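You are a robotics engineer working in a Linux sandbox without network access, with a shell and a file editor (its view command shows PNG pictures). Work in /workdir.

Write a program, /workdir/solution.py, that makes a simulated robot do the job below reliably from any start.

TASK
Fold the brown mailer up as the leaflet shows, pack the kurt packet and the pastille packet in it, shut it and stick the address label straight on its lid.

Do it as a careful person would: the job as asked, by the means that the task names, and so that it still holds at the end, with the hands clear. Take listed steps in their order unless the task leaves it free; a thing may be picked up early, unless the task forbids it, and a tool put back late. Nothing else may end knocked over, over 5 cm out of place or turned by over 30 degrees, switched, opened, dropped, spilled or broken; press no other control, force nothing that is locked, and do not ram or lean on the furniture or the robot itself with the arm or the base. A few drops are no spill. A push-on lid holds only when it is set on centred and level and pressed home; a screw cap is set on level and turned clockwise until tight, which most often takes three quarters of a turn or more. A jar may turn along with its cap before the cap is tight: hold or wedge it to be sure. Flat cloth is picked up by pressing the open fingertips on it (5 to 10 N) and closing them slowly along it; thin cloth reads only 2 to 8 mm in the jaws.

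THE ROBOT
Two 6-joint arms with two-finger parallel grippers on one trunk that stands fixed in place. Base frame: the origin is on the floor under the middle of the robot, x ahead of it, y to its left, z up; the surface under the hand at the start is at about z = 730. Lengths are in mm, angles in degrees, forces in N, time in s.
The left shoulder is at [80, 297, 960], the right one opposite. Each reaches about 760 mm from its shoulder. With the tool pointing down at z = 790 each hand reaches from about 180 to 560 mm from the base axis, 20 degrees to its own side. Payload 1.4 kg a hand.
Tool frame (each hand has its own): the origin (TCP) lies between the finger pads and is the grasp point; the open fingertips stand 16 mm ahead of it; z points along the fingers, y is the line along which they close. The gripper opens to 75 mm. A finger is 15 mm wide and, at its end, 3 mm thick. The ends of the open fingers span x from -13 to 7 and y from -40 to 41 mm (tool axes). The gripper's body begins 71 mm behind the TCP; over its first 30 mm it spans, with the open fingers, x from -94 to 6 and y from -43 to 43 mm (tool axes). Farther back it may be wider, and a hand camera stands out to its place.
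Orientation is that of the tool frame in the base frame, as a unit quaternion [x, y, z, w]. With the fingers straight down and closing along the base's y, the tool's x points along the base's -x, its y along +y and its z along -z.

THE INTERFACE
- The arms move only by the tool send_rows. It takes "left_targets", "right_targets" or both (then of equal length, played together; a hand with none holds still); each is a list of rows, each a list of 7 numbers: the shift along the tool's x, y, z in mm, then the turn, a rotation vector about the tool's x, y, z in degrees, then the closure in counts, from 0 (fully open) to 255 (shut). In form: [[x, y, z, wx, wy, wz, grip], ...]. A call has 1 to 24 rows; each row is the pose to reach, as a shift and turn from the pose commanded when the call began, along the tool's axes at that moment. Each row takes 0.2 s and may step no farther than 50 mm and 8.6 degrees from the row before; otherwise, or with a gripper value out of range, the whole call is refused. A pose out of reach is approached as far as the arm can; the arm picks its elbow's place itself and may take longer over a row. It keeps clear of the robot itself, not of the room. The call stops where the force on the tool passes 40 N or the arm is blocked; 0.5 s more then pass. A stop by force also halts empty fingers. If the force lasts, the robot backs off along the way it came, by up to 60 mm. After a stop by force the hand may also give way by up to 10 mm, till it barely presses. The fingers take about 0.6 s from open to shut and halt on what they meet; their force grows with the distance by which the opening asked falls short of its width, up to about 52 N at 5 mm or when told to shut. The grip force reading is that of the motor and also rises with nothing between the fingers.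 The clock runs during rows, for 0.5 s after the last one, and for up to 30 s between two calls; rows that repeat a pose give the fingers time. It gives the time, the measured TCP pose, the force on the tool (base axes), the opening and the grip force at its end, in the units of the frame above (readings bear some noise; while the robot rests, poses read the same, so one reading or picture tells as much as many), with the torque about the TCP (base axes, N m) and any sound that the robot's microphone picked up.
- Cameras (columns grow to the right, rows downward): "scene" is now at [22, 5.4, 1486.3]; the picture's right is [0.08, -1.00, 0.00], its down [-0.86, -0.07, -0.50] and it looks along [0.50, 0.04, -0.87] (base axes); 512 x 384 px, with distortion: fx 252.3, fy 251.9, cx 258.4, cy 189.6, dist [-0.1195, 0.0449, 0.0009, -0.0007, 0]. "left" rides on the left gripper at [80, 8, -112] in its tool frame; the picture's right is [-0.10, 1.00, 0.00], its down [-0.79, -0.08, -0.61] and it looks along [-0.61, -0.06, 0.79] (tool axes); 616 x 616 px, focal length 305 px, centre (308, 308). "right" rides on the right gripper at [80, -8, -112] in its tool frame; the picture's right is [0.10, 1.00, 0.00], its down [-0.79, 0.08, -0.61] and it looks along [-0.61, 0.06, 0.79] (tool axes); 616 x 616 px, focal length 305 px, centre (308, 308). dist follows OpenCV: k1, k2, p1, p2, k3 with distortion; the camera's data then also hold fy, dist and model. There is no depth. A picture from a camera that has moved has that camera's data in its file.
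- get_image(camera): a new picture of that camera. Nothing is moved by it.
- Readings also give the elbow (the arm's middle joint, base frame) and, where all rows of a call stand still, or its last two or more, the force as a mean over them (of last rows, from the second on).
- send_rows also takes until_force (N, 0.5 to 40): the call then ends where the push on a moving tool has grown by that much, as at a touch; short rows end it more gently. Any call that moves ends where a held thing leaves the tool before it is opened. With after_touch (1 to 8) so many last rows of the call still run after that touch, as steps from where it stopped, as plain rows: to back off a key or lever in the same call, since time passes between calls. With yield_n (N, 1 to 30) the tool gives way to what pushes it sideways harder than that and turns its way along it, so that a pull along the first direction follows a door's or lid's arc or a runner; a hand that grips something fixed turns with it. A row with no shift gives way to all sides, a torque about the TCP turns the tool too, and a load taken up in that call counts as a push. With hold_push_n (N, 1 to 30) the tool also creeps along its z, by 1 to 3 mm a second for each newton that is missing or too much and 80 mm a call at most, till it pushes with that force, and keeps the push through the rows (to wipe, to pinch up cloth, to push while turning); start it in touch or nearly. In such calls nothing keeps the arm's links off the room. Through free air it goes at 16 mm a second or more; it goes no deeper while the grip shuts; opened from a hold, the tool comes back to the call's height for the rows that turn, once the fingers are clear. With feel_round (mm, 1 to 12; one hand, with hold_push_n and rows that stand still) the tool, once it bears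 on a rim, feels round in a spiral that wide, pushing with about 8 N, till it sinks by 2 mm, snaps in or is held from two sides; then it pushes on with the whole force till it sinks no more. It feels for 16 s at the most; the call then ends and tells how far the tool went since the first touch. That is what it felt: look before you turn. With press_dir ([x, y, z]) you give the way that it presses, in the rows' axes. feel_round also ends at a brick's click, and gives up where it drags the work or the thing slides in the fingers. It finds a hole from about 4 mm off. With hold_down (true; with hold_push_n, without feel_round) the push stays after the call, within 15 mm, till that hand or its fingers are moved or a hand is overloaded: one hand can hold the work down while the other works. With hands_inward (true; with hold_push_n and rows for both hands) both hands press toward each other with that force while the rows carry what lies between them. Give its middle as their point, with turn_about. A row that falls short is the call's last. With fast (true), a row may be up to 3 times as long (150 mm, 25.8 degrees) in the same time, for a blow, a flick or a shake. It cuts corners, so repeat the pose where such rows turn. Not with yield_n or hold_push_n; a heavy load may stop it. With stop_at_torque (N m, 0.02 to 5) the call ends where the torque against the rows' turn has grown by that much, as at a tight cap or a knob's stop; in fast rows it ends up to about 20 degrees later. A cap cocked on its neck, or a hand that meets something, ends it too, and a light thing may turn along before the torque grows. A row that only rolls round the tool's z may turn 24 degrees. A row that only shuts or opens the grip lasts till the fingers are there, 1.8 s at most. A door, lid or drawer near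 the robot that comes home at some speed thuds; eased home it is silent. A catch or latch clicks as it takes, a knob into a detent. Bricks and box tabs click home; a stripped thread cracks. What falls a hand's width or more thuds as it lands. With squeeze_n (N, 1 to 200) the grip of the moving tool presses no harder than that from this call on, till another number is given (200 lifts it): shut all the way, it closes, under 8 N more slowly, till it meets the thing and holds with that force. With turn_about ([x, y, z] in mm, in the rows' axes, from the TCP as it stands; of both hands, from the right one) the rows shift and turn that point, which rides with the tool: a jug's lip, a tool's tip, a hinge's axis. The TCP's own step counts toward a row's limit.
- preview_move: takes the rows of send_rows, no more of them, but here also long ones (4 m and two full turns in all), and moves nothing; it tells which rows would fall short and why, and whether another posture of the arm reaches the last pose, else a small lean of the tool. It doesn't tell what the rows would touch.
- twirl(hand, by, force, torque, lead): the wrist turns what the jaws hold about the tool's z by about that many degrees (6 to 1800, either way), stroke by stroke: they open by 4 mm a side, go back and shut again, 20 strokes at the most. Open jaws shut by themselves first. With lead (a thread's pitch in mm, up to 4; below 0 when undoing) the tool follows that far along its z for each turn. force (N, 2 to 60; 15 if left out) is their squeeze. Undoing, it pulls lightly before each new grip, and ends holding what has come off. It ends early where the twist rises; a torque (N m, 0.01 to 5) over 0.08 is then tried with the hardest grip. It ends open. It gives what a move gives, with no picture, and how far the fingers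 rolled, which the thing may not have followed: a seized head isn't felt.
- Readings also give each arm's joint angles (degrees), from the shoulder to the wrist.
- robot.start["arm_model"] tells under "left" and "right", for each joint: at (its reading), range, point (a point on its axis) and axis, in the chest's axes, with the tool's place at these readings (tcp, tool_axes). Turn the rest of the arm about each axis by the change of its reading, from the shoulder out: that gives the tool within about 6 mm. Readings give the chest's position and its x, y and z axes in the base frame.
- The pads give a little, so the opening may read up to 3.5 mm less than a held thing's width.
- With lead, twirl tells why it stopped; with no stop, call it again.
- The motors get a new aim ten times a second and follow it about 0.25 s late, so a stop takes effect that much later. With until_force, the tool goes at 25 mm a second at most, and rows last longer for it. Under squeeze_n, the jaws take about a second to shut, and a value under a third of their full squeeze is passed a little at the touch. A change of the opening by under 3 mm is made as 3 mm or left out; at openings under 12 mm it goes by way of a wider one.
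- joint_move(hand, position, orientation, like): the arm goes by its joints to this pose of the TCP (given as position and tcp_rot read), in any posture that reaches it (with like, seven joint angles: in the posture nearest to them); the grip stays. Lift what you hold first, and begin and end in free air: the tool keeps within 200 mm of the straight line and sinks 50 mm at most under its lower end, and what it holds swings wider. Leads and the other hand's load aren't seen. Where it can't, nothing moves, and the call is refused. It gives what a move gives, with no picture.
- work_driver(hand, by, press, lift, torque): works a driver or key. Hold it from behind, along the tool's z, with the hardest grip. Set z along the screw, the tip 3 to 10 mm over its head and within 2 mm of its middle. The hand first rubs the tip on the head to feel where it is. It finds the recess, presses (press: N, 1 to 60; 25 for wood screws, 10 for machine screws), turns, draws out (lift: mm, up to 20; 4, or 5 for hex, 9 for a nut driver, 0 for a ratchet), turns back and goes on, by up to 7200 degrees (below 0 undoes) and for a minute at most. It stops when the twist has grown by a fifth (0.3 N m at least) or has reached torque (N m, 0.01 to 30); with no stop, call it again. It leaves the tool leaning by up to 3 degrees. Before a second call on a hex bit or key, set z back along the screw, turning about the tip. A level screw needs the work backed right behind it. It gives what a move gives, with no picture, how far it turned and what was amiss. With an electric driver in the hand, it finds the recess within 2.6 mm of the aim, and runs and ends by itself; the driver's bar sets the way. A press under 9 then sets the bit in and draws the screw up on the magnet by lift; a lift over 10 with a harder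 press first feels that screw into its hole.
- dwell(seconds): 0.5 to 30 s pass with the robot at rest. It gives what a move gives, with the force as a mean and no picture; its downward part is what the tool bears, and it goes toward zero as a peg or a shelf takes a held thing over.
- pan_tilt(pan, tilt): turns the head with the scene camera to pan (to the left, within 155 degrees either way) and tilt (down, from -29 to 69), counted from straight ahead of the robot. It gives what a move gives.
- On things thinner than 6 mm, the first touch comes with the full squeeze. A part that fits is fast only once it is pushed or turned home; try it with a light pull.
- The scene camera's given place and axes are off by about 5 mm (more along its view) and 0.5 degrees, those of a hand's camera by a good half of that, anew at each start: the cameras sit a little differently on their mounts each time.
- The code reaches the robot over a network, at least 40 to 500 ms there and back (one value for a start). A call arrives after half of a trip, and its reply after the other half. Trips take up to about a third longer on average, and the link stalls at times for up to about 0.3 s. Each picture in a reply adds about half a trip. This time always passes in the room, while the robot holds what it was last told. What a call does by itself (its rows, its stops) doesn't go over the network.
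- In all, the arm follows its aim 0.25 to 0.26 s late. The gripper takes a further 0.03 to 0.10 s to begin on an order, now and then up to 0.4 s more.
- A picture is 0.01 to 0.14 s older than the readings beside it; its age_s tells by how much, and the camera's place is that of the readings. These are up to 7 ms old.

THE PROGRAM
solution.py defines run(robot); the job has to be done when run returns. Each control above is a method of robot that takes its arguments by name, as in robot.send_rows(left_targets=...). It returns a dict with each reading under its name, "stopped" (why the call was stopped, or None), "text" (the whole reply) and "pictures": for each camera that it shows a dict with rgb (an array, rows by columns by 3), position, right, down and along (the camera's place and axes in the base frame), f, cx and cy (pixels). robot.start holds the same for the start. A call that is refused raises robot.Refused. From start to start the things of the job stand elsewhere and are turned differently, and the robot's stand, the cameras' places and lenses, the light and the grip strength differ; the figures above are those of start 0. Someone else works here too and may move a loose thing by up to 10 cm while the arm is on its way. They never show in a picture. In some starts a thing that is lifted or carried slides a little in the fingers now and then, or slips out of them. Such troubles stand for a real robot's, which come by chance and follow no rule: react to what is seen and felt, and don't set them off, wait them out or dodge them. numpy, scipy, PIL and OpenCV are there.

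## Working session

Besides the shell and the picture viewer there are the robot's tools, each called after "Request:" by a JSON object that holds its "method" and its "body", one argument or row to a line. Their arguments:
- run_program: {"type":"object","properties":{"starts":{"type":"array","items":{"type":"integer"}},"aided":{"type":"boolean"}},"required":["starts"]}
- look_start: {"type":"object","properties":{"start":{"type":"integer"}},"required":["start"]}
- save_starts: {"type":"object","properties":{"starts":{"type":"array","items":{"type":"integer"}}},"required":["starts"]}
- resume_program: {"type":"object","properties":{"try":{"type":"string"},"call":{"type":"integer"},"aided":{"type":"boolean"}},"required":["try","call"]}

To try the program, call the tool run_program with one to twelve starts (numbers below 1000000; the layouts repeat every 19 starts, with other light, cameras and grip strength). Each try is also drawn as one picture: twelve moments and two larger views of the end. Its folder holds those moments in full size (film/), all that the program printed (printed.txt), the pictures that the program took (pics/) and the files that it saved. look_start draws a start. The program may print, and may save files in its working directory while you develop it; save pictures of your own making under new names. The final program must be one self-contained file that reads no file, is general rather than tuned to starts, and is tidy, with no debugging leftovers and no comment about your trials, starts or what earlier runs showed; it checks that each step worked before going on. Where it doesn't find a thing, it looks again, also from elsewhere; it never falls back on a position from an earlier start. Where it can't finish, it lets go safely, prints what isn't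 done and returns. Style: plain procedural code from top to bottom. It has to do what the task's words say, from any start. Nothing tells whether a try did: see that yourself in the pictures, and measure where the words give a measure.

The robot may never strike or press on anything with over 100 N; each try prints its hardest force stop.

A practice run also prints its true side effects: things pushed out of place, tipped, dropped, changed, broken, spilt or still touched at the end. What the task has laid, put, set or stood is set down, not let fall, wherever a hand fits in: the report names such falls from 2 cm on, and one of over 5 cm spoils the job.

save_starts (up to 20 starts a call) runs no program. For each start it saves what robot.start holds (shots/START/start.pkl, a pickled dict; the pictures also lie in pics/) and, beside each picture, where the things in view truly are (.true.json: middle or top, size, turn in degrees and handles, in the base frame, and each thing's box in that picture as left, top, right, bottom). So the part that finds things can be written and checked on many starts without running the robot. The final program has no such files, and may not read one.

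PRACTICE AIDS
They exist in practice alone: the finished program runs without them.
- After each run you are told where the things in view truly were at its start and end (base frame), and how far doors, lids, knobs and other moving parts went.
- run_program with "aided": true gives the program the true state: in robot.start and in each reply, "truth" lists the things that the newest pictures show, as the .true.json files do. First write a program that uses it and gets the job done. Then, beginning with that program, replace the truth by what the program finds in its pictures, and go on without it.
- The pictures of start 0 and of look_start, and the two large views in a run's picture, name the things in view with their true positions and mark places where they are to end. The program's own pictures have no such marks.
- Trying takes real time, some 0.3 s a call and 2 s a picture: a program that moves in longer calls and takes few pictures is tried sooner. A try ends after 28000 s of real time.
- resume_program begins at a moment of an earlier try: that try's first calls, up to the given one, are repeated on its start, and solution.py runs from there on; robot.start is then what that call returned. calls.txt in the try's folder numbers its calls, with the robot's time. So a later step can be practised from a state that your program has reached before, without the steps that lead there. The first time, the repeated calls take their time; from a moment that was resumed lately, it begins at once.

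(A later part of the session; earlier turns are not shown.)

```bash
cd /workdir; cat src/a_arm.py src/b_model.py src/dev.py
```

```text
"""Folds the brown mailer, packs the two packets, shuts it and sticks the label on its lid."""
from types import SimpleNamespace

import cv2
import numpy as np
from scipy.ndimage import map_coordinates
from scipy.optimize import least_squares
from scipy.spatial import cKDTree
from scipy.spatial.transform import Rotation as Rot

S = SimpleNamespace()  # what the program knows of the robot and the room
TABLE = 730.0
UP = np.array([0.0, 0.0, 1.0])


class GiveUp(Exception):
    """A step could not be done."""


class Stopped(GiveUp):
    """The robot ended a move by itself."""


# ---------------------------------------------------------------- geometry

def vec(*v):
    return np.array(v, float)


def unit(v):
    return np.asarray(v, float) / np.linalg.norm(v)


def sin(a):
    return np.sin(np.radians(a))


def cos(a):
    return np.cos(np.radians(a))


def wrap(a, period=360.0):
    return (a + period / 2) % period - period / 2


def rx(a):
    c, s = cos(a), sin(a)
    return np.array([[1, 0, 0], [0, c, -s], [0, s, c]])


def ry(a):
    c, s = cos(a), sin(a)
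    return np.array([[c, 0, s], [0, 1, 0], [-s, 0, c]])


def rz(a):
    c, s = cos(a), sin(a)
    return np.array([[c, -s, 0], [s, c, 0], [0, 0, 1]])


def turn(rotvec):
    return Rot.from_rotvec(np.array(rotvec, float), degrees=True).as_matrix()


def turn_of(R):
    return Rot.from_matrix(R).as_rotvec(degrees=True)


def pose(p, R):
    T = np.eye(4)
    T[:3, :3], T[:3, 3] = R, p
    return T


def inverse(T):
    return pose(-T[:3, :3].T @ T[:3, 3], T[:3, :3].T)


def apply(T, P):
    return np.asarray(P, float) @ T[:3, :3].T + T[:3, 3]


def nudge(x, pivot=(0, 0, 0)):
    """A small turn x[:3] about the pivot, then a shift x[3:]."""
    R = turn(x[:3])
    return pose(pivot - R @ pivot + x[3:6], R)


def tool(z, y):
    """The tool's axes with the fingers along z, closing as nearly along y as can be."""
    z = unit(z)
    y = unit(y - z * (z @ y))
    return np.column_stack([np.cross(y, z), y, z])


def robust_fit(residuals, x, scales, plain):
    """Gauss-Newton steps that discount misses beyond each scale in turn, but for the last few, plain, ones."""
    for scale in scales:
        r = residuals(x)
        J = np.column_stack([(residuals(x + d) - r) / 0.01 for d in 0.01 * np.eye(len(x))])
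        step = np.zeros(len(x))
        for _ in range(6):
            weight = 1 / (1 + ((r + J @ step) / scale) ** 2)
            weight[len(r) - plain:] = 1
            step = -np.linalg.solve((J.T * weight) @ J + 1e-9 * np.eye(len(x)), (J.T * weight) @ r)
        x = x + step
    return x


DOWN = tool([0, 0, -1], [0, 1, 0])


# ---------------------------------------------------------------- the arms

SIDE = {'left': 1.0, 'right': -1.0}
OTHER = {'left': 'right', 'right': 'left'}
Q_LOW, Q_HIGH = vec(-148, -88, 22, -88, 2, -118), vec(173, 118, 175, 88, 178, 118)
UPPER_ARM, FOREARM, ELBOW_SET, WRIST = 264.0, 245.0, 60.0, 74.0
HAND = vec(44.2, 0, 166.4)
PLAY = vec(0.35, 1.28, 1.02, 0.95, 0.95, 0.85)  # degrees by which friction holds a joint back
SAG = vec(0, 0.17, 0.22, 0, 0.15, 0)
STIFFNESS = vec(80, 80, 80, 10, 10, 10)  # N m per radian
FLEX = vec(0.08, 0.08, 0.08, 0.02, 0.02, 0.02)  # the gears give by this much more, unseen by the readings
DROOP = 0.00056  # degrees for each kg mm
TIP = vec(4.5, 0, 16)


def shoulder(h):
    return vec(60, 300 * SIDE[h], 960)


def chain(h, q):
    """The tool's pose as the robot reckons it, and a point on and the direction of each axis."""
    s = SIDE[h]
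    R1 = rz(-s * q[0])
    R2 = R1 @ ry(q[1])
    R3 = R2 @ ry(q[2])
    R4 = R3 @ ry(q[3])
    R5 = R4 @ rx(-s * (q[4] - 90))
    R6 = R5 @ rz(-s * q[5])
    P = np.cumsum([shoulder(h), R1[:, 0] * 20, R2[:, 2] * UPPER_ARM, R3 @ [-ELBOW_SET, 0, FOREARM],
                   R4[:, 2] * WRIST, np.zeros(3)], axis=0)
    axes = np.array([-s * UP, R1[:, 1], R1[:, 1], R1[:, 1], -s * R4[:, 0], -s * R5[:, 2]])
    return pose(P[5] + R6 @ HAND, R6), P, axes


def plain_joints(h, T):
    """The joint angles that give this pose by the robot's own reckoning."""
    s, R = SIDE[h], T[:3, :3]
    w = T[:3, 3] - R @ HAND - shoulder(h)
    heading = np.degrees(np.arctan2(w[1], w[0]))
    M = rz(-heading) @ R
    side = -np.degrees(np.arcsin(np.clip(M[1, 2], -1, 1)))
    pitch = np.degrees(np.arctan2(M[0, 2], M[2, 2])) % 360
    N = (ry(pitch) @ rx(side)).T @ M
    roll = np.degrees(np.arctan2(N[1, 0], N[0, 0]))
    r, z = np.hypot(w[0], w[1]) - 20 - WRIST * sin(pitch), w[2] - WRIST * cos(pitch)
    fore = np.hypot(FOREARM, ELBOW_SET)
    bend = np.arccos(np.clip((r * r + z * z - UPPER_ARM ** 2 - fore ** 2) / (2 * UPPER_ARM * fore), -1, 1))
    q2 = np.degrees(np.arctan2(r, z) - np.arctan2(fore * np.sin(bend), UPPER_ARM + fore * np.cos(bend)))
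    q3 = np.degrees(bend + np.arctan2(ELBOW_SET, FOREARM))
    return vec(-s * heading, q2, q3, pitch - q2 - q3, 90 - s * side, -s * roll)


def droop(q):
    """Degrees by which the arm's own weight bends its gears."""
    elbow = UPPER_ARM * sin(q[1])
    wrist = FOREARM * sin(q[1] + q[2]) - ELBOW_SET * cos(q[1] + q[2])
    beyond = 2.1 * wrist + 145 * sin(q[1] + q[2] + q[3])
    return DROOP * vec(0, 3.3 * elbow + beyond, beyond, 0, 0, 0)


def tool_pose(h, q, err=None):
    """Where the tool truly is at these readings; err holds the joints' and the mount's errors."""
    err = S.err[h] if err is None else err
    return nudge(err[6:12], shoulder(h)) @ chain(h, q + droop(q) + err[:6])[0]


def joints_for(h, p, R, point=TIP):
    """The readings at which that point of the tool truly is at p, with the axes R."""
    err = S.err[h]
    q = plain_joints(h, inverse(nudge(err[6:12], shoulder(h))) @ pose(p - R @ point, R)) - err[:6]
    return q - droop(q - droop(q))


def joint_margin(q):
    return min((q - Q_LOW).min(), (Q_HIGH - q).min())


def margin_of(h, w):
    return joint_margin(joints_for(h, w.p, w.R, TIP if w.point is None else w.point))


def joints(h):
    return np.delete(np.array(S.last[h + '_joint angles'], float), 2)


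def give(h, arm):
    """Degrees by which each motor has to lead so that the tool bears the wanted force."""
    T, P, axes = chain(h, arm.aim + S.err[h][:6])
    return np.degrees(np.cross(axes, apply(T, arm.point) - P) @ arm.force / 1000 / STIFFNESS)


def true_joints(h):
    return joints(h) - FLEX * give(h, S.arm[h])


def where(h, point=None):
    return apply(tool_pose(h, true_joints(h)), S.arm[h].point if point is None else point)


def width(h):
    return S.last[h + '_gripper_width']


def counts(opening):
    return int(np.clip(round(255 * (1 - opening / 75)), 0, 255))


def balls(h, q, opening):
    """Balls (x, y, z, radius) that stand for the fingers (the first six), the hand and the forearm."""
    T, P, _ = chain(h, q + droop(q) + S.err[h][:6])
    y = opening / 2
    hand = [(x, s * (y + dy), z, r) for x, dy, z, r in ((4, 1, 13, 3), (-5, 3, -8, 11), (-16, 4, -35, 18)) for s in (1, -1)]
    hand += [(x, 25 * s, -82, 21) for x in (-15, -73) for s in (1, -1)]
    hand += [(-44, 0, -115, 35), (-44, 0, -165, 35), (20, 0, -118, 14), (50, 0, -118, 14), (80, 0, -116, 24)]
    hand = np.array(hand, float)
    arm = [P[4], P[3]] + [P[2] + (P[3] - P[2]) * t for t in (0, 0.25, 0.5, 0.75)]
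    middles = apply(nudge(S.err[h][6:12], shoulder(h)), np.vstack([apply(T, hand[:, :3]), arm]))
    return np.column_stack([middles, np.r_[hand[:, 3], [38] * len(arm)]])


def gap_to_block(B, low, high):
    return (np.linalg.norm(np.maximum(np.maximum(low - B[:, :3], B[:, :3] - high), 0), axis=1) - B[:, 3]).min()


def gap_to_stand(h, B):
    column = gap_to_block(B[:-5], shoulder(h) - (0, 0, 100), shoulder(h) + (0, 0, 40)) - 55
    return min(column, gap_to_block(B, vec(-300, -400, 805), vec(168, 400, 897)))


def gap_between(A, B):
    return (np.linalg.norm(A[:, None, :3] - B[None, :, :3], axis=2) - A[:, None, 3] - B[None, :, 3]).min()


def room(h, p, R, opening=0.0, point=TIP, others=None):
    """Millimetres to spare in this pose: to the joints' ends, the robot's stand, the table, other balls."""
    q = joints_for(h, p, R, point)
    B = balls(h, q, opening)
    spare = [4 * (joint_margin(q) - 3), gap_to_stand(h, B) - 20, 2 * ((B[6:, 2] - B[6:, 3]).min() - TABLE - 8)]
    low = B[B[:, 2] - B[:, 3] < TABLE + 82]
    spare += list(on_map(S.clear, low) - low[:, 3])
    return min(spare if others is None else spare + [gap_between(B, others) - 15])


def lean(heading, angle, roll=0.0):
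    """A tool whose top leans by angle toward heading; at roll 0 the camera is on that side too."""
    return rz(heading + 180) @ ry(-angle) @ rz(roll) @ DOWN


def take_readings_as_aim(h):
    arm = S.arm[h]
    arm.aim, arm.lead, arm.trim, arm.force = joints(h), np.zeros(6), np.zeros(6), np.zeros(3)
    arm.sent = chain(h, arm.aim)[0]


def way(p, R, force=(0, 0, 0), opening=None, point=None, step=30.0, swing=6.0, hold=0):
    """A place for a point of the tool, the force to bear there, and mm and degrees a row."""
    return SimpleNamespace(p=np.array(p, float), R=R, force=np.array(force, float), opening=opening,
                           point=point, step=step, swing=swing, hold=hold)


def plan_rows(h, ways):
    """Aims that lead the soft joints by their friction and by the give under the force."""
    arm, rows = SimpleNamespace(**vars(S.arm[h])), []
    for w in ways:
        arm.point = arm.point if w.point is None else np.array(w.point, float)
        arm.opening = arm.opening if w.opening is None else w.opening
        T = tool_pose(h, arm.aim)
        p0, R0, force0 = apply(T, arm.point), T[:3, :3], arm.force
        swing = turn_of(R0.T @ w.R)
        n = max(1, int(np.ceil(max(np.linalg.norm(w.p - p0) / w.step, np.linalg.norm(swing) / w.swing) - 1e-3)))
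        for t in np.minimum(np.arange(1, n + w.hold + 1) / n, 1):
            q = joints_for(h, p0 + (w.p - p0) * t, R0 @ turn(swing * t), arm.point)
            if joint_margin(q) < 0:
                say('beyond reach', h, w.p, q)
            arm.lead = np.clip(arm.lead + 6 * (q - arm.aim), -PLAY, PLAY)
            arm.aim, arm.force = q, force0 + (w.force - force0) * t
            arm.sent = chain(h, np.clip(q + arm.lead + arm.trim - SAG + (1 + FLEX) * give(h, arm), Q_LOW, Q_HIGH))[0]
            rows.append(SimpleNamespace(**vars(arm)))
    return rows


def go(ways, **options):
    """Moves the hands named in ways together; False if the robot stopped on the way."""
    plans = {h: plan_rows(h, w if isinstance(w, list) else [w]) for h, w in ways.items()}
    longest = 3 if options.get('fast') else 1
    rows = [{h: S.arm[h] for h in plans}]
    for i in range(max(map(len, plans.values()))):
        before, after = rows[-1], {h: plan[min(i, len(plan) - 1)] for h, plan in plans.items()}
        steps = {h: inverse(before[h].sent) @ after[h].sent for h in plans}
        parts = max(max(np.linalg.norm(D[:3, 3]) / 49, np.linalg.norm(turn_of(D[:3, :3])) / 8.4) for D in steps.values())
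        parts = max(1, int(np.ceil(parts / longest)))
        for t in np.arange(1, parts + 1) / parts:
            rows.append({h: SimpleNamespace(**vars(after[h])) for h in plans})
            for h, D in steps.items():
                rows[-1][h].sent = before[h].sent @ pose(D[:3, 3] * t, turn(turn_of(D[:3, :3]) * t))
    for i in range(1, len(rows), 24):
        part, targets = rows[i:i + 24], {}
        for h in plans:
            steps = [inverse(S.arm[h].sent) @ row[h].sent for row in part]
            targets[h + '_targets'] = [D[:3, 3].tolist() + turn_of(D[:3, :3]).tolist() + [counts(row[h].opening)]
                                       for D, row in zip(steps, part)]
        heard(S.robot.send_rows(**targets, **options))
        S.arm.update(part[-1])
        if S.last['stopped']:
            for h in plans:
                take_readings_as_aim(h)
                S.unsure.add(h)
            return False
    return True


def stay(h, **changes):
    """A way that keeps the hand's present aim."""
    arm = S.arm[h]
    T = tool_pose(h, arm.aim)
    return way(apply(T, arm.point), T[:3, :3], **{'force': arm.force, **changes})


def route(h, p, R, opening=None, point=TIP, over=0.0):
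    """Long rows through free air: up to the height over, across with each joint turning the short way, down to p."""
    T = tool_pose(h, S.arm[h].aim)
    start, end = (np.r_[v[:2], max(v[2], over)] for v in (apply(T, point), np.array(p, float)))
    q0, q1 = joints_for(h, start, T[:3, :3], point), joints_for(h, end, R, point)
    swing = np.linalg.norm(turn_of(T[:3, :3].T @ R))
    n = 1 + int(np.ceil(max(np.linalg.norm(end - start) / 70, abs(q1 - q0).max() / 15, swing / 14)))
    ways = [way(start, T[:3, :3], point=point, step=45)] if over > apply(T, point)[2] + 1 else []
    for t in np.interp(np.arange(1, n + 1), [0, 1, n - 1, n], [0, 0.5, n - 1.5, n - 1]) / (n - 1) if n > 2 else (0.5, 1):
        ways.append(way(start + (end - start) * t, tool_pose(h, q0 + (q1 - q0) * t)[:3, :3], opening=opening, point=point,
                        step=120, swing=22))
    return ways + [way(p, R, step=35)]


def fly(routes):
    """Takes hands along routes; one of two waits for the other where they would come too close."""
    if len(routes) == 2:
        bodies = {h: [balls(h, arm.aim, arm.opening) for arm in [S.arm[h]] + plan_rows(h, routes[h])] for h in SIDE}

        def gap(choice):
            late, wait = choice
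            A, B = bodies[late][:1] * wait + bodies[late], bodies[OTHER[late]]
            return min(30, *(gap_between(A[min(i, len(A) - 1)], B[min(i, len(B) - 1)]) for i in range(1, max(len(A), len(B))))) - wait / 2

        late, wait = max(((h, wait) for wait in (0, 2, 4, 7, 11) for h in SIDE), key=gap)
        routes = {**routes, late: [stay(late)] * wait + routes[late]}
    if not go(routes, fast=True):
        raise Stopped('an arm met something on its way')


def settle(*hands, within=1.2):
    """Corrects each joint by its reading till hands that touch nothing are at their aims."""
    for _ in range(3):
        off = [h for h in hands if np.linalg.norm(where(h) - stay(h).p) > within]
        for h in off:
            arm = S.arm[h]
            miss = arm.aim - joints(h)
            miss[abs(miss) < 0.14] = 0
            short = miss * arm.lead > 0.95 * abs(miss) * PLAY
            arm.trim = arm.trim + np.clip(miss, -1, 1) * short
            arm.lead = np.where(miss == 0, arm.lead, np.sign(miss) * PLAY)
        if off:
            go({h: stay(h, hold=1) for h in off})


def anchor(h):
    """After a stop, makes the robot's commanded pose known again; the hand must be in free air."""
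    arm = S.arm[h]
    T = chain(h, arm.aim)[0]
    heard(S.robot.joint_move(hand=h, position=T[:3, 3].tolist(), orientation=Rot.from_matrix(T[:3, :3]).as_quat().tolist(),
                             like=np.insert(arm.aim, 2, 0).tolist()))
    arm.sent, arm.lead, arm.trim = T, np.zeros(6), np.zeros(6)
    S.unsure.discard(h)


def heard(reply):
    S.last = reply
    S.clicks += reply['text'].count('click')
    note(reply)


def begin(robot):
    S.robot, S.last, S.unsure, S.clicks, S.locked = robot, robot.start, set(), 0, set()
    S.err = {'left': np.zeros(18), 'right': np.zeros(18), 'scene': np.zeros(6)}
    S.mount = {h: inverse(pose(S.last[h + '_position'], Rot.from_quat(S.last[h + '_tcp_rot']).as_matrix()))
               @ given_pose(S.last['pictures'][h]) for h in SIDE if 'pictures' in S.last and h in S.last['pictures']}
    S.arm = {h: SimpleNamespace(point=TIP, opening=75.0) for h in SIDE}
    for h in SIDE:
        take_readings_as_aim(h)


# ---------------------------------------------------------------- the mailer's shape
# Its own axes: x to its right, y from the front wall to the lid, origin under the base's middle.

def arc(x, y, radius, start, end, n):
    return [(x + radius * cos(a), y + radius * sin(a)) for a in np.linspace(start, end, n)]


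def blank_panels():
    """For each panel: its parent, a point of its crease, the way it points and its outline when flat."""
    panels = {
        'base': (None, (0, 0), (0, 0), [(-98, -64), (98, -64), (98, 64), (-98, 64)]),
        'front': ('base', (0, -64), (0, -1),
                  [(-95, -64), (-95, -126.3)] + arc(0, -126.3, 11, 180, 0, 5) + [(95, -126.3), (95, -64)]),
        'back': ('base', (0, 64), (0, 1), [(-95, 64), (95, 64), (95, 127), (-95, 127)]),
        'lid': ('back', (0, 127), (0, 1), [(-87, 127), (87, 127), (87, 251.6), (-87, 251.6)]),
        'tuck': ('lid', (0, 251.6), (0, 1),
                 [(-83.3, 251.6), (83.3, 251.6)] + arc(61.3, 286, 22, 0, 90, 4) + arc(-61.3, 286, 22, 90, 180, 4))}
    ear = [(95, 66.5), (152, 67.5), (155.3, 70.5), (155.3, 109), (132, 122.5), (95, 125)]
    wing = [(87, 129), (97, 131), (105, 134.5), (113, 140), (122, 149), (131, 163), (141.3, 181), (141.3, 225.5), (87, 245)]
    inner = [(168.2, -61), (229.3, -58.5), (229.3, -44), (231.5, -43), (231.5, -24.5), (229.3, -23.5)]
    inner += [(x, -y) for x, y in reversed(inner)]
    for side, s in ACROSS.items():
        for name, parent, crease, outline in (
                ('front ear', 'front', 95, [(x, -y) for x, y in ear]), ('back ear', 'back', 95, ear),
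                ('wing', 'lid', 87, wing),
                ('outer', 'base', 98.2, [(98.2, -65.3), (161.2, -65.3), (161.2, 65.3), (98.2, 65.3)]),
                ('top', side + ' outer', 161.2, [(161.2, -61.5), (168.2, -61.5), (168.2, 61.5), (161.2, 61.5)]),
                ('inner', side + ' top', 168.2, inner)):
            panels[side + ' ' + name] = (parent, (s * crease, 0), (s, 0), [(s * x, y) for x, y in outline])
    return {name: SimpleNamespace(parent=parent, crease=vec(*crease, CARD / 2), out=vec(*out, 0), outline=np.array(outline, float))
            for name, (parent, crease, out, outline) in panels.items()}


ACROSS = {'left': -1.0, 'right': 1.0}
CARD = 3.0
PANELS = blank_panels()
PLACE = ('x', 'y', 'yaw')


def frames(box):
    """For each panel, the pose that takes its flat points to where they are in the room."""
    poses = {'base': pose([box['x'], box['y'], TABLE], rz(box['yaw']))}
    for name, panel in PANELS.items():
        if panel.parent:
            R = ry(-panel.out[0] * box[name]) if panel.out[0] else rx(panel.out[1] * box[name])
            poses[name] = poses[panel.parent] @ pose(panel.crease - R @ panel.crease, R)
    return poses


def on_panel(name, p, **angles):
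    return apply(frames({**S.box, **angles})[name], p)


def at(x, y, z):
    return on_panel('base', (x, y, z))


def along(x, y, z):
    return rz(S.box['yaw']) @ vec(x, y, z)


def outline_points():
    """Points along each panel's outline: the panel's number, the point, the outline's direction."""
    rows = []
    for k, panel in enumerate(PANELS.values()):
        for a, b in zip(panel.outline, np.roll(panel.outline, -1, 0)):
            length = np.linalg.norm(b - a)
            if length > 6:
                rows += [(k, *(a + (b - a) * t / length), *((b - a) / length))
                         for t in np.linspace(3, length - 3, max(1, int(length / 5)))]
    rows = np.array(rows)
    return rows[:, 0].astype(int), np.insert(rows[:, 1:3], 2, 0, axis=1), np.insert(rows[:, 3:5], 2, 0, axis=1)


EDGE_PANEL, EDGE_POINT, EDGE_WAY = outline_points()
SLABS = [np.array([np.insert(p.outline, 2, z, axis=1) for z in (0, CARD)]) for p in PANELS.values()]


def placed(box, panel, P):
    """Flat points, each with its panel's number, taken to the room."""
    T = np.array(list(frames(box).values()))[panel]
    return np.einsum('nij,nj->ni', T[:, :3, :3], P) + T[:, :3, 3]


# ---- development helpers
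import os,re,pickle,time
np.set_printoptions(precision=1,suppress=True,linewidth=220)
def say(*a):
    open('log.txt','a').write(' '.join(str(x) for x in a)+'\n')
def note(r):
    extra=[l for l in r['text'].split('\n') if l.strip() and not l.startswith(('time_s','left_','right_','chest','head','stops so','left joints allow','right joints allow'))]
    if extra: say('  TEXT',r['time_s'],[e[:230] for e in extra])
    if r.get('sound') or r.get('sounds'): say('  SOUND',r.get('sound'),r.get('sounds'))
    if 'truth' in r: S.truth=r['truth']
def start_no():
    m=re.search(r'start(\d+)',os.getcwd());return int(m.group(1)) if m else None
def truth(): return {t['name'].replace('brown mailer ',''):t for t in getattr(S,'truth',None) or S.robot.start.get('truth',[])}
def snap(c):
    r=S.robot.get_image(camera=c)
    if 'truth' in r: S.truth=r['truth']
    return r['pictures'][c]
def M(*p): return apply(S.M,p)
def Md(*d): return S.M[:3,:3]@np.array(d,float)
def true_frame():
    m=truth()['brown mailer'];S.M=pose([m['centre'][0],m['centre'][1],730],rz(m['yaw']))
SHORT={'front wall':'F','back wall':'B','lid':'lid','tuck flap':'tuck'}
for _s in('left','right'):
    for _a,_b in(('front ear','fe'),('back ear','be'),('outer wall','o'),('wall top','t'),('inner wall','i'),('lid wing','w')): SHORT[_s+' '+_a]=_b+_s[0].upper()
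def angles(): return {SHORT.get(k,k):round(v['now']) for k,v in truth().items() if abs(v.get('now',0))>1}
def rep(h,tag=''):
    m=truth().get('brown mailer',{})
    say(tag,h[0],'t',S.last['time_s'],'at',apply(inverse(S.M),where(h)),'dq',true_joints(h)-S.arm[h].aim,'F',S.M[:3,:3].T@S.last[h+'_ft_force'],'w',width(h),m.get('centre'),m.get('yaw'),m.get('tilt'),str(angles()).replace("'",''))
def checkpoint(name):
    d={k:v for k,v in vars(S).items() if k not in('robot','views')}
    pickle.dump(d,open(f'/workdir/ck/{start_no()}_{S.last["time_s"]:.1f}.pkl','wb'));say('CHECKPOINT',name,S.last['time_s'])
def restore(robot):
    import glob
    t=robot.start['time_s']
    if t<0.5: return False
    fs=glob.glob(f'/workdir/ck/{start_no()}_*.pkl');f=min(fs,key=lambda f:(round(abs(float(f.rsplit('_',1)[1][:-4])-t),1),-os.path.getmtime(f)))
    vars(S).update(pickle.load(open(f,'rb')));S.robot=robot;say('RESTORED',f,t);return True
LONG={'front wall':'front','back wall':'back','lid':'lid','tuck flap':'tuck'}
for _s in('left','right'):
    for _a,_b in(('front ear','front ear'),('back ear','back ear'),('outer wall','outer'),('wall top','top'),('inner wall','inner'),('lid wing','wing')): LONG[_s+' '+_a]=_s+' '+_b
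def true_box():
    t=truth();b=dict(getattr(S,'box',None) or flat_blank(0,0,0));m=t.get('brown mailer')
    if m: b.update(x=m['centre'][0],y=m['centre'][1],yaw=m['yaw'])
    b.update({LONG[k]:v['now'] for k,v in t.items() if k in LONG});return b
def draw_fit(view,box,camera=None,size=400):
    camera=camera_pose(view) if camera is None else camera;im=view.rgb.copy();k=3 if view.name=='scene' else 1
    if hasattr(view,'kind'): im[view.kind==0]=im[view.kind==0]//2+[0,0,70]
    e=find_edges(view,camera,box,3) if hasattr(view,'kind') else None
    im=cv2.resize(im,None,fx=k,fy=k,interpolation=cv2.INTER_CUBIC)
    for T,slab in zip(frames(box).values(),SLABS): cv2.polylines(im,[np.rint(((pixels(view,camera,apply(T,slab.mean(0)))+.5)*k-.5).clip(-4000,4000)).astype(np.int32)],True,(255,255,0),1)
    if e:
        for p in e.uv: cv2.circle(im,tuple(np.rint((p+.5)*k-.5).astype(int).tolist()),2,(0,255,0),-1)
    if k==3:
        u,v=((pixels(view,camera,vec(box['x']+30,box['y'],760)))*3).astype(int);u=np.clip(u,308,1228);v=np.clip(v,308,844);im=im[v-308:v+308,u-308:u+308]
    else: im=im[::-1,::-1]
    return cv2.resize(im,(size,size),interpolation=cv2.INTER_AREA)
def sheet(ims,path,cols=4):
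    ims=list(ims)+[ims[0]*0]*(-len(ims)%cols);cv2.imwrite(path,np.vstack([np.hstack(ims[i:i+cols]) for i in range(0,len(ims),cols)])[...,::-1])
def seen(views,spread,doubt,share):
    t=true_box();S.nlook=getattr(S,'nlook',0)+1
    say('  LOOK',S.nlook,'t%.0f'%S.last['time_s'],'share %.2f'%share,' '.join('%s %.0f±%.1f(%.0f)'%(n,S.box[n],doubt[n],t[n]) for n in spread))
    sheet([draw_fit(v,S.box) for v in views],'look%02d.jpg'%S.nlook,len(views))
    pickle.dump(([SimpleNamespace(**{k:x for k,x in vars(v).items() if k not in('red','light','kind')}) for v in views],S.err,S.mount,S.box,t,spread),open('look%02d.pkl'%S.nlook,'wb'))
_move=move
def rel(h): return apply(inverse(frames(S.box)['base']),where(h))
def brief(tag=''):
    m=truth().get('brown mailer',{});B=inverse(frames(S.box)['base'])
    if getattr(S,'slip',0) and m:
        TB=inverse(frames(true_box())['base']);say('    ',tag,*['%s on%s off%s F%s'%(h[0],apply(TB,where(h)).round().astype(int),(where(h)-stay(h).p).round().astype(int),np.round(S.last[h+'_ft_force']).astype(int)) for h in S.moved],m['centre'],m['yaw']);return
    say('   ',tag,'t%.1f'%S.last['time_s'],*['%s aim%s off%s w%.0f'%(h[0],apply(B,stay(h).p).round().astype(int),(B[:3,:3]@(where(h)-stay(h).p)).round().astype(int),width(h))+(' f%s'%(B[:3,:3]@S.last[h+'_ft_force']).round().astype(int) if getattr(S,'forces',0) else '') for h in S.moved[:1]],'box',apply(B,m.get('centre',[0,0,0])).round().astype(int),'%.0f'%wrap(m.get('yaw',0)-S.box['yaw']),' '.join('%s%d'%(k,v) for k,v in sorted(angles().items()) if not getattr(S,'only',None) or re.search(S.only,k)))
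def move(ways,**o):
    k=getattr(S,'trace',0);S.moved=list(ways)
    if not k or o.get('until_force'): return _move(ways,**o)
    ways={h:[SimpleNamespace(**{**vars(w),'hold':0}) for w in(W if isinstance(W,list) else[W]) for _ in range(w.hold+1)] for h,W in ways.items()}
    for i in range(0,max(map(len,ways.values())),k):
        try: _move({h:W[i:i+k] for h,W in ways.items() if W[i:i+k]},**o)
        finally: both('') if getattr(S,'both',0) else brief('row%d'%(i+k))
def get_picture(name): return snap(name)

def card_points(box):
    out=[];names=[]
    for (n,p),T in zip(PANELS.items(),frames(box).values()):
        lo,hi=p.outline.min(0),p.outline.max(0);g=np.mgrid[lo[0]:hi[0]:4,lo[1]:hi[1]:4].reshape(2,-1).T
        g=np.array([q for q in g if cv2.pointPolygonTest(p.outline.astype(np.float32),tuple(map(float,q)),False)>=0])
        out.append(apply(T,np.insert(g,2,1.5,axis=1)));names+=[n]*len(g)
    return np.vstack(out),names
def graze(routes,tag,least=6,first=0):
    if not hasattr(S,'box'): return
    P,names=card_points(S.box);tree=cKDTree(P);bodies={}
    for h,W in routes.items():
        worst=(99,);prev=S.arm[h]
        for i,arm in enumerate(plan_rows(h,W if isinstance(W,list) else [W])):
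            for t in(.5,1):
                B=balls(h,prev.aim+(arm.aim-prev.aim)*t,arm.opening)[first:];d,k=tree.query(B[:,:3]);d=d-B[:,3];j=d.argmin()
                g=gap_to_stand(h,balls(h,prev.aim+(arm.aim-prev.aim)*t,arm.opening))-8
                if g<worst[0]: worst=(round(g),'row',i,'stand')
                if d[j]<worst[0]: worst=(round(d[j]),'row',i,'ball',int(j+first),names[k[j]])
            prev=arm
        if worst[0]<least: say('  GRAZE',tag,'t%.0f'%S.last['time_s'],h,*worst)
if 'mock' in os.getcwd():
    _fly=fly;_go=go
    def fly(routes): graze(routes,'fly');_fly(routes)
    def go(ways,**o):
        if not o.get('fast'): graze(ways,'move',4,6)
        r=_go(ways,**o);g=gap_between(*[balls(h,S.arm[h].aim,S.arm[h].opening) for h in SIDE])
        if g<15: say('  GRAZE arms t%.0f'%S.last['time_s'],round(g),*[rel(h).round() for h in SIDE])
        return r

def fine(h,tag):
    b=true_box();B=inverse(frames(b)['base']);tip=apply(B@frames(b)[h+' inner'],(ACROSS[h]*231.5,33,1.5));z=B[:3,:3]@tool_pose(h,true_joints(h))[:3,2]
    say('    ',tag,h[0],'t%.1f'%S.last['time_s'],'o%.1f t%.1f i%.1f F%.1f B%.1f'%tuple(b[n] for n in(h+' outer',h+' top',h+' inner','front','back')),'tab x%.1f z%.1f'%(abs(tip[0]),tip[2]),'tip',apply(B,where(h)).round().astype(int),'tilt %.0f'%np.degrees(np.arcsin(z[0]*ACROSS[h])),'w%.1f g%.0f'%(width(h),S.last[h+'_gripper_force']),'boxtilt',truth().get('brown mailer',{}).get('tilt'))
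def both(tag):
    b=true_box();B=inverse(frames(b)['base'])
    say('    ',tag,'t%.1f'%S.last['time_s'],'B%.1f lid%.1f tuck%.1f wL%.1f wR%.1f'%tuple(b[n] for n in('back','lid','tuck','left wing','right wing')),'box',place_of(b),truth().get('brown mailer',{}).get('centre',[0]*3)[2],truth().get('brown mailer',{}).get('tilt'),*['%s%s off%s rot%s f%s'%(h[0],apply(B,where(h)).round().astype(int),(B[:3,:3]@(where(h)-stay(h).p)).round().astype(int),(B[:3,:3]@turn_of(tool_pose(h,true_joints(h))[:3,:3]@stay(h).R.T)).round().astype(int),(B[:3,:3]@S.last[h+'_ft_force']).round().astype(int)) for h in S.moved])

def lab(tag):
    if 'mock' in os.getcwd(): return
    if tag not in('pinched','peeled','over','laid','left go','end'): return
    V=[take_view(n) for n in(('left','scene') if tag in('over','laid') else ('right','scene') if tag in('pinched','peeled') else ('scene',) if tag=='left go' else ('left','right','scene'))]
    pickle.dump(([SimpleNamespace(**{k:x for k,x in vars(v).items() if k not in('red','light','kind')}) for v in V],S.err,S.mount,S.box,truth(),None),open('lab_%s.pkl'%tag,'wb'))
    t=truth().get('address label',{});b=true_box();B=inverse(frames(b)['base']);f=truth().get('label feeder',{})
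    say('    LAB',tag,'t%.1f'%S.last['time_s'],t.get('centre'),t.get('yaw'),t.get('tilt'),'on box',apply(B,t.get('centre',[0,0,0])).round(),'%.0f'%wrap(t.get('yaw',0)-b['yaw']),'tip',where('right').round(),(where('right')-stay('right').p).round(),'w%.1f'%width('right'),'f',np.round(S.last['right_ft_force']),'feeder',f.get('centre'),'lid%.1f'%b['lid'],place_of(b))
def profile(tag):
    if 'mock' in os.getcwd(): return
    views=[take_view(n) for n in('scene','left','right')];b,d,sh=fit_mailer(views,S.box,{'x':5,'y':5,'yaw':3,'lid':8,'tuck':15});t=true_box()
    say('    PROFILE',tag,'share %.2f'%sh,*['%s %.0f(%.0f)'%(n,b[n],t[n]) for n in('x','y','yaw','lid','tuck')])
```

```bash
cd /workdir; cat src/c_see.py src/d_calib.py src/e_things.py
```

```text
# ---------------------------------------------------------------- pictures

def given_pose(picture):
    U, _, V = np.linalg.svd(np.column_stack([picture[k] for k in ('right', 'down', 'along')]))
    return pose(picture['position'], U @ V)


def camera_pose(view, err=None):
    err = S.err[view.name] if err is None else err
    if view.name == 'scene':
        return view.given @ nudge(err)
    return tool_pose(view.name, view.q[view.name], err) @ S.mount[view.name] @ nudge(err[12:])


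def pixels(view, camera, P):
    """Where points of the room show in the picture."""
    D = (P - camera[:3, 3]) @ camera[:3, :3]
    depth = np.maximum(D[..., 2], 5)
    x, y = D[..., 0] / depth, D[..., 1] / depth
    if view.dist is not None:
        k1, k2, p1, p2, _ = view.dist
        r2 = np.minimum(x * x + y * y, 2)
        grow = 1 + k1 * r2 + k2 * r2 * r2
        x, y = x * grow + 2 * p1 * x * y + p2 * (r2 + 2 * x * x), y * grow + p1 * (r2 + 2 * y * y) + 2 * p2 * x * y
    return np.stack([x, y], -1) * view.focal + view.centre


def sample(image, uv):
    return map_coordinates(image, [uv[..., 1], uv[..., 0]], order=1, mode='constant', cval=np.nan)


def make_view(name, picture, q, openings):
    rgb = picture['rgb']
    soft = cv2.GaussianBlur(rgb.astype(np.float32), (0, 0), 0.5 if name == 'scene' else 0.8) + 4
    view = SimpleNamespace(name=name, rgb=rgb, q=q, given=given_pose(picture), dist=picture.get('dist'),
                           focal=vec(picture['f'], picture.get('fy', picture['f'])),
                           centre=vec(picture['cx'], picture['cy']) - 0.5,
                           red=np.log(soft[..., 0] / soft[..., 2]), light=np.log(soft.mean(2)))
    hidden, camera = np.zeros(rgb.shape[:2], np.uint8), camera_pose(view)
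    for h in SIDE:
        B = balls(h, q[h], openings[h])[:10 if h == name else None]
        if name == 'scene':
            B = np.vstack([B, np.linspace(B[-4], B[-5], 9), np.linspace(B[-4], np.r_[shoulder(h), 50], 9)])
        depth = (B[:, :3] - camera[:3, 3]) @ camera[:3, 2]
        for uv, r, d in zip(pixels(view, camera, B[:, :3]), B[:, 3], depth):
            if d > r:
                cv2.circle(hidden, tuple(np.rint(uv).astype(int).tolist()), int(view.focal[0] * r / d) + 1, 1, -1)
    view.hidden = hidden > 0
    return view


def take_view(name):
    picture, q = get_picture(name), {h: true_joints(h) for h in SIDE}
    if name in SIDE:
        q[name] += plain_joints(name, given_pose(picture) @ inverse(S.mount[name])) - joints(name)
    return make_view(name, picture, q, {h: width(h) for h in SIDE})


def silhouette(view, camera, box, shrink=1):
    mask = np.zeros([n // shrink for n in view.red.shape], np.uint8)
    for T, slab in zip(frames(box).values(), SLABS):
        uv = (pixels(view, camera, apply(T, slab)) + 0.5) / shrink - 0.5
        for face in np.rint(uv.clip(-4000, 4000) * 16).astype(np.int32):
            cv2.fillPoly(mask, [face], 1, shift=4)
    return mask


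def sort_pixels(view, camera, box):
    """Marks each pixel as card (1), not card (-1) or unknown (0), by the colours round the mailer's likely place."""
    grow = 25 if view.name == 'scene' else 91
    inside = silhouette(view, camera, box)
    near = cv2.dilate(inside, np.ones((grow, grow), np.uint8)).astype(bool) & ~view.hidden
    view.kind = np.zeros(view.red.shape, np.float32)
    if near.any():
        near &= view.light > np.percentile(view.light[near], 90) - 1.8
    if min((near & (inside == k)).sum() for k in (0, 1)) < 200:
        return
    low, high = np.percentile(view.red[near & (inside == 0)], 20), np.percentile(view.red[near & (inside == 1)], 65)
    for _ in range(4):
        card = view.red > (low + high) / 2
        low, high = (np.median(np.r_[view.red[near & part], low]) for part in (~card, card))
    if high - low > 0.2:
        dark = view.light < np.median(view.light[near & card]) - np.where(card, 1.6, 0.4)
        view.kind[:] = np.where(card, 1, -1) * ~(view.hidden | dark | (view.red > high + 0.55))


def find_edges(view, camera, box, reach):
    """Pairs points of the mailer's outline with edges between card and not card, within reach pixels."""
    panel, P = np.tile(EDGE_PANEL, 2), np.vstack([EDGE_POINT, EDGE_POINT + CARD * UP])
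    world = placed(box, panel, P)
    uv = pixels(view, camera, world)
    tangent = pixels(view, camera, placed(box, panel, P + np.tile(EDGE_WAY, (2, 1)))) - uv
    normal = tangent[:, ::-1] * [1, -1] / (np.linalg.norm(tangent, axis=1)[:, None] + 1e-9)
    mask = silhouette(view, camera, box).astype(np.float32)
    inside = np.nan_to_num(sample(mask, uv - 2.5 * normal) - sample(mask, uv + 2.5 * normal))
    normal *= np.sign(inside)[:, None]
    outermost = ((uv - np.roll(uv, len(EDGE_PANEL), 0)) * normal).sum(1) >= 0
    keep = (abs(inside) > 0.9) & outermost & (sample(mask, uv + 5 * normal) < 0.1) & ((world - camera[:3, 3]) @ camera[:3, 2] > 30)
    panel, P, uv, normal = panel[keep], P[keep], uv[keep], normal[keep]
    steps = np.arange(-reach - 3, reach + 3.1, 0.5)
    line = uv[:, None] + steps[None, :, None] * normal[:, None]
    red, kind = sample(view.red, line), np.nan_to_num(sample(view.kind, line))
    fall = np.nan_to_num(red[:, 4:-8] - red[:, 8:-4])
    usable = (kind[:, :-12] > 0.5) & (kind[:, 12:] < -0.5)
    best, i = (fall * usable * (1 - 0.3 * abs(steps[6:-6]) / reach)).argmax(1), np.arange(len(uv))
    found = usable[i, best] & (fall[i, best] > 0.1) & (best > 0) & (best < fall.shape[1] - 1)
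    best = best.clip(1, fall.shape[1] - 2)
    a, b, c = (fall[i, best + k] for k in (-1, 0, 1))
    offset = steps[best + 6] + (0.25 * (a - c) / np.minimum(a - 2 * b + c, -1e-6)).clip(-0.5, 0.5)
    return SimpleNamespace(view=view, panel=panel[found], P=P[found], normal=normal[found],
                           uv=(uv + normal * offset[:, None])[found], expected=panel[(kind != 0).all(1) | found])


def misses(edges, camera, box):
    return ((pixels(edges.view, camera, placed(box, edges.panel, edges.P)) - edges.uv) * edges.normal).sum(1)


def fit_mailer(views, box, spread):
    """The mailer's state that suits the pictures best; spread tells how far each free value may be off."""
    cameras, names, start = [camera_pose(v) for v in views], list(spread), dict(box)
    for view, camera in zip(views, cameras):
        sort_pixels(view, camera, box)
    shrinks = [1 if v.name == 'scene' else 3 for v in views]
    kinds = [cv2.resize(v.kind[:v.kind.shape[0] // k * k, :v.kind.shape[1] // k * k], None, fx=1 / k, fy=1 / k,
                        interpolation=cv2.INTER_AREA) for v, k in zip(views, shrinks)]

    def overlap(trial):
        cover = sum(kind[silhouette(v, c, trial, k) > 0].sum() for v, c, k, kind in zip(views, cameras, shrinks, kinds))
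        return cover - 6 * sum(((trial[n] - start[n]) / spread[n]) ** 2 for n in names)

    for scale in (2.0, 1.0, 0.4):
        for n in names:
            if spread[n] * scale > 1.5:
                box = max(({**box, n: box[n] + d} for d in np.linspace(-1, 1, 9) * spread[n] * scale), key=overlap)
    for reach in (7, 4, 3):
        found = [find_edges(v, c, box, reach) for v, c in zip(views, cameras)]

        def residuals(x):
            trial = {**box, **dict(zip(names, x))}
            return np.concatenate([misses(e, c, trial) for e, c in zip(found, cameras)]
                                  + [[0.5 * (trial[n] - start[n]) / spread[n] for n in names]])

        fit = least_squares(residuals, [box[n] for n in names], loss='cauchy', f_scale=reach / 3, max_nfev=15)
        box = {**box, **dict(zip(names, fit.x))}
    doubt = np.sqrt(np.diag(np.linalg.inv(fit.jac.T @ fit.jac + 1e-9 * np.eye(len(names)))))
    share = sum(len(e.panel) for e in found) / max(30, sum(len(e.expected) for e in found))
    return box, dict(zip(names, doubt)), share


# ---------------------------------------------------------------- finding the blank, calibrating on it

ARM_SPREAD = np.repeat([3.0, 3.0, 2.0, 10.0, 0.3, 2.7], 3)
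SCENE_SPREAD = np.repeat([0.5, 5.0], 3)
FINGER_ENDS = np.array([(5.8, 39.4, 16), (5.8, -39.4, 16)])


def flat_blank(x, y, yaw):
    return {**{name: 0.0 for name in PANELS}, 'x': x, 'y': y, 'yaw': yaw}


def from_above(view, image, z, xs, ys):
    """The image as a map of the level z, rows along x and columns along y; NaN where it can't be seen."""
    X, Y = np.meshgrid(xs, ys, indexing='ij')
    uv = pixels(view, camera_pose(view), np.stack([X, Y, 0 * X + z], -1))
    return sample(np.where(view.hidden, np.nan, image), uv)


def find_blank(view):
    """Slides and turns the blank's shape over the brown parts of the table; None if it fits nowhere."""
    cell, half = 5.0, 70
    xs, ys = np.arange(-100, 1050, cell), np.arange(-800, 800, cell)
    red = from_above(view, view.red, TABLE + CARD, xs, ys)
    bare = np.nanpercentile(red[(xs > 270) & (xs < 680)][:, abs(ys) < 450], 30)
    brown = np.nan_to_num(np.where(np.isnan(red), np.nan, np.where(red > bare + 0.28, 1, -1))).astype(np.float32)
    best = (0.55, None)
    for yaw in np.arange(-180, 180, 4.0):
        shape = np.zeros((2 * half + 1,) * 2, np.uint8)
        for slab in SLABS:
            cv2.fillPoly(shape, [np.rint((slab[0] @ rz(yaw).T)[:, 1::-1] / cell + half).astype(np.int32)], 1)
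        rim = cv2.dilate(shape, np.ones((9, 9), np.uint8)) - shape
        score = cv2.matchTemplate(brown, (shape / shape.sum() - rim / rim.sum()).astype(np.float32) / 2, cv2.TM_CCORR)
        i, j = np.unravel_index(score.argmax(), score.shape)
        if score[i, j] > best[0]:
            best = (score[i, j], flat_blank(xs[i + half], ys[j + half], yaw))
    return best[1] and fit_mailer([view], best[1], {'x': 6, 'y': 6, 'yaw': 3})[0]


def align_camera(view, box):
    """The edges of the flat blank in a picture whose camera may be several degrees off."""
    camera, pivot = camera_pose(view), tool_pose(view.name, view.q[view.name])[:3, 3]
    sort_pixels(view, camera, box)
    kind = np.pad(cv2.GaussianBlur(view.kind, (0, 0), 3), 1)
    panel, P, out = EDGE_PANEL[::3], EDGE_POINT[::3], np.cross(EDGE_WAY[::3], UP) * 5
    turns = np.array(np.meshgrid(*[np.arange(-7.5, 8, 1.25)] * 3)).reshape(3, -1).T
    Rs = Rot.from_rotvec(turns, degrees=True).as_matrix()
    sides = []
    for s in (1, -1):
        uv = pixels(view, camera, (placed(box, panel, P + s * out) - pivot) @ Rs + pivot)
        u, v = np.moveaxis(np.rint(uv).clip(-1, len(view.kind)).astype(int) + 1, -1, 0)
        sides.append(kind[v, u])
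    score = np.minimum(np.maximum(*sides), -np.minimum(*sides)).clip(0).sum(1)
    camera = nudge(np.r_[turns[score.argmax()], 0, 0, 0], pivot) @ camera
    for reach in (14, 8, 4):
        edges = find_edges(view, camera, box, reach)
        fit = least_squares(lambda x: np.r_[misses(edges, nudge(x, pivot) @ camera, box), x * 0.08], np.zeros(6),
                            loss='cauchy', f_scale=reach / 6, max_nfev=12)
        camera = nudge(fit.x, pivot) @ camera
    return edges


def finger_ends(views):
    """Where the ends of the open fingers show in a hand's pictures: the tops of two dark wedges."""
    found = []
    for u, v in np.rint(pixels(views[0], S.mount[views[0].name], FINGER_ENDS)).astype(int):
        patch = np.exp(np.max([view.light[v - 24:v + 24, u - 24:u + 24] for view in views], 0))
        patch = cv2.resize(patch, None, fx=4, fy=4, interpolation=cv2.INTER_CUBIC)
        dark = patch < (np.percentile(patch[-40:], 10) + np.percentile(patch[:60], 30)) / 2
        _, labels, stats, _ = cv2.connectedComponentsWithStats(dark.astype(np.uint8))
        rows, columns = np.nonzero(labels == 1 + stats[1:, 4].argmax())
        found.append((u - 24.5 + (columns[rows <= rows.min() + 4].mean() + 0.5) / 4, v - 24.5 + rows.min() / 4))
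    return np.array(found)


def calibrate(views, box):
    """Finds the errors of both arms and of the three cameras from pictures of the flat blank."""
    ends = {h: finger_ends([v for v in views if v.name == h]) for h in SIDE}
    lenses = {v.name: v for v in views}
    spread = np.r_[ARM_SPREAD, ARM_SPREAD, SCENE_SPREAD]
    x = np.r_[S.err['left'], S.err['right'], S.err['scene'], [box[n] for n in PLACE]]

    def errors(x):
        return {'left': x[:18], 'right': x[18:36], 'scene': x[36:42]}

    def residuals(x):
        err, base = errors(x), pose([x[42], x[43], TABLE], rz(x[44]))
        parts = [((pixels(e.view, camera_pose(e.view, err[e.view.name]), apply(base, e.P[::4])) - e.uv[::4]) * e.normal[::4]).sum(1)
                 for e in found]
        for h in SIDE:
            miss = (pixels(lenses[h], S.mount[h] @ nudge(err[h][12:]), FINGER_ENDS) - ends[h]).ravel()
            parts.append(2 * miss)
        return np.concatenate(parts + [1.5 * x[:42] / spread])

    found = [find_edges(v, camera_pose(v), box, 3) if v.name == 'scene' else align_camera(v, box) for v in views]
    for reach in (6, 4):
        x = robust_fit(residuals, x, (50, 10, 3, 1.5, 1) if reach == 6 else (1.5, 1, 1), plain=46 + 4)
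        S.err, box = errors(x), flat_blank(*x[42:])
        found = [find_edges(v, camera_pose(v), box, reach) for v in views]
    shares = [(abs(misses(e, camera_pose(e.view), box)) < 2.5).sum() / max(40, len(e.expected)) for e in found]
    return box, shares



def rest(h):
    """The route to a place at the side from which the arm hides nothing of the table."""
    return route(h, (170, 510 * SIDE[h], 985), rz(25 * SIDE[h]) @ DOWN, over=TABLE + 190)


def calibration_poses(h):
    s = SIDE[h]
    x, y = np.clip(at(0, 40, 0)[:2], (380, -110), (450, 110))
    return [(vec(x + dx, y + s * dy, z), lean(s * heading, angle, s * roll)) for dx, dy, z, heading, angle, roll in (
        (-30, 180, 900, 170, 5, 0), (-50, 140, 850, 140, 30, 0), (10, 150, 860, 120, 40, 55), (20, 130, 850, 90, 12, 0),
        (50, 190, 860, 90, 30, -5), (-40, 170, 850, 70, 8, 0), (0, 150, 880, 110, 25, -10))]


def find_and_calibrate():
    fly({h: rest(h) for h in SIDE})
    for pan in (None, 0, 25, -25):
        if pan is not None:
            heard(S.robot.pan_tilt(pan=pan, tilt=58))
        views = [take_view('scene')]
        S.box = find_blank(views[0])
        if S.box:
            break
    else:
        raise GiveUp('the flat mailer was not found')
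    for poses in zip(*map(calibration_poses, SIDE)):
        fly({h: route(h, p, R) + [way(p, R, hold=1)] for h, (p, R) in zip(SIDE, poses)})
        views += [take_view(h) for h in SIDE]
    S.box, shares = calibrate(views, S.box);S.views=views
    say('shares', np.round(shares, 2).tolist())
    if np.median(shares) < 0.5:
        raise GiveUp('the pictures of the mailer do not agree')
    return views[0]


# ---------------------------------------------------------------- the other things on the table

# Seen from above, each is made of bands (from y, to y, half the width); those of its print add up to its darkness.
LOOKS = {
    'kurt packet': SimpleNamespace(height=21, width=55, reach=60, tint=(-9, -0.1), top=[(-48, 48, 25.5)], print=(
        (33, 41, 26, 0.25), (2, 23, 22, 0.8), (-12, -5, 20, 0.4), (-25, -18, 8.5, 0.4), (-41, -33, 26, 0.25))),
    'pastille packet': SimpleNamespace(height=18, width=48, reach=60, tint=(0.7, 9), top=[(-50, 50, 22)], print=(
        (39.5, 46, 23, 0.3), (13, 23.5, 18, 0.7), (-3, 8, 19, 0.7), (-16, -9.5, 17, 0.45), (-28, -21, 8.5, 0.45),
        (-46, -39.5, 23, 0.3))),
    'label': SimpleNamespace(height=75, reach=102, tint=(-9, 0.3), top=[(-14, 83, 55), (-47, 0, 35)], print=(
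        (-18, 95, 65, 1.6), (-18, 50, 38, -1.6), (-40, -20, 26, 0.6), (33, 43, 28, 0.3)))}
PACKETS = ('kurt packet', 'pastille packet')
CELL = 4.0
MAP_X, MAP_Y = np.arange(100, 950, CELL), np.arange(-720, 720, CELL)


def table_colour(view):
    """The bare table's redness and brightness in this picture."""
    xs, ys = np.arange(300, 620, 10.0), np.arange(-480, 540, 10.0)
    red, light = (from_above(view, image, TABLE, xs, ys) for image in (view.red, view.light))
    if np.isfinite(red).sum() < 50:
        red, light = view.red, view.light
    bare = np.nanpercentile(red, 25, method='nearest')
    return bare, np.median(light[abs(red - bare) < 0.15])


def match_print(view, name, z, xs, ys, yaws):
    """How well the thing's print fits a map of the level z at best, and where."""
    looks, cell = LOOKS[name], xs[1] - xs[0]
    light, red = (from_above(view, image, z, xs, ys).astype(np.float32) for image in (view.light, view.red))
    if np.isfinite(light).sum() < 100:
        return 0.0, None
    light = cv2.GaussianBlur(np.nan_to_num(light - np.nanmedian(light)), (0, 0), 2 / cell)
    red = np.nan_to_num(red - table_colour(view)[0]).astype(np.float32)
    half, best = int(looks.reach / cell), (0.0, None)
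    for yaw in yaws:
        x, y = np.tensordot(rz(-yaw)[:2, :2], np.mgrid[-half:half + 1, -half:half + 1] * cell, 1)

        def band(y0, y1, x1):
            return np.prod(np.clip(np.array([x1 - abs(x), y - y0, y1 - y]) / cell + 0.5, 0, 1), 0).astype(np.float32)

        ink = cv2.GaussianBlur(sum(dark * band(*edges) for *edges, dark in looks.print), (0, 0), 2.5 / cell)
        top = (sum(band(*edges) for edges in looks.top) > 0.5).astype(np.float32)
        tint = cv2.matchTemplate(red, ink ** 3 / (ink ** 3).sum(), cv2.TM_CCORR)
        score = np.nan_to_num(cv2.matchTemplate(light, -ink, cv2.TM_CCOEFF_NORMED, mask=top))
        score[(score > 1) | (tint < looks.tint[0]) | (tint > looks.tint[1])] = 0
        i, j = np.unravel_index(score.argmax(), score.shape)
        if score[i, j] > best[0]:
            best = (score[i, j], SimpleNamespace(top=vec(xs[i + half], ys[j + half], z), yaw=yaw))
    return best


def find_thing(view, name, floor=TABLE, near=None):
    """The middle of the thing's top and its turn; None if it isn't seen."""
    z, reach = floor + LOOKS[name].height, LOOKS[name].reach
    if near is not None:
        xs, ys = (np.arange(-reach - 130, reach + 130, 3.0) + v for v in near[:2])
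    else:
        xs, ys = np.arange(180 - reach, 770 + reach, 3.0), np.arange(-680 - reach, 680 + reach, 3.0)
    score, rough = match_print(view, name, z, xs, ys, np.arange(-180, 180, 9.0))
    if score < 0.5:
        return None
    xs, ys = (np.arange(-reach - 8, reach + 8, 1.0) + v for v in rough.top[:2])
    score, exact = match_print(view, name, z, xs, ys, rough.yaw + np.arange(-7, 7.1))
    if exact: exact.score = score
    return exact if score > 0.78 else None


def survey(view):
    """Maps how far each spot is from the feeder and the leaflet, and from anything that isn't bare table."""
    bare_red, bare_light = table_colour(view)
    red, light = (from_above(view, image, TABLE, MAP_X, MAP_Y) for image in (view.red - bare_red, view.light - bare_light))
    X, Y = np.meshgrid(MAP_X, MAP_Y, indexing='ij')
    loose = from_above(view, silhouette(view, camera_pose(view), S.box).astype(float), TABLE, MAP_X, MAP_Y) > 0
    loose = cv2.dilate(loose.astype(np.uint8), np.ones((7, 7), np.uint8)) > 0
    for name in PACKETS:
        loose |= np.hypot(X - S.things[name].top[0] - 5, Y - S.things[name].top[1] - 3) < 85

    def solid(mask, cells):
        return cv2.morphologyEx((mask & ~loose).astype(np.uint8), cv2.MORPH_OPEN, np.ones((cells, cells), np.uint8))

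    not_table = solid(~((abs(red) < 0.25) & (light > -1.4)), 4)
    S.front = np.percentile([MAP_X[np.flatnonzero(column[MAP_X < 330]).max(initial=0)]
                             for column in not_table.T[abs(MAP_Y - 130) < 330]], 70)
    drawings = solid((red > 0.2) & (X > 570) & (Y > -150) & (Y < 520), 3)
    blocked = cv2.dilate(drawings, np.ones((45, 36), np.uint8), anchor=(26, 29))  # the leaflet round its drawings
    label = S.things['label']
    x, y = np.tensordot(rz(-label.yaw)[:2, :2], [X - label.top[0], Y - label.top[1]], 1)
    blocked |= (abs(x) < 61) & (abs(y - 30) < 61) | (abs(x) < 40) & (abs(y) < 52)
    S.clear, S.bare = (cv2.distanceTransform(1 - mask, cv2.DIST_L2, 5) * CELL for mask in (blocked, blocked | not_table))


def on_map(distances, P):
    return map_coordinates(distances, [(P[..., 0] - MAP_X[0]) / CELL, (P[..., 1] - MAP_Y[0]) / CELL], order=1, mode='nearest')
```

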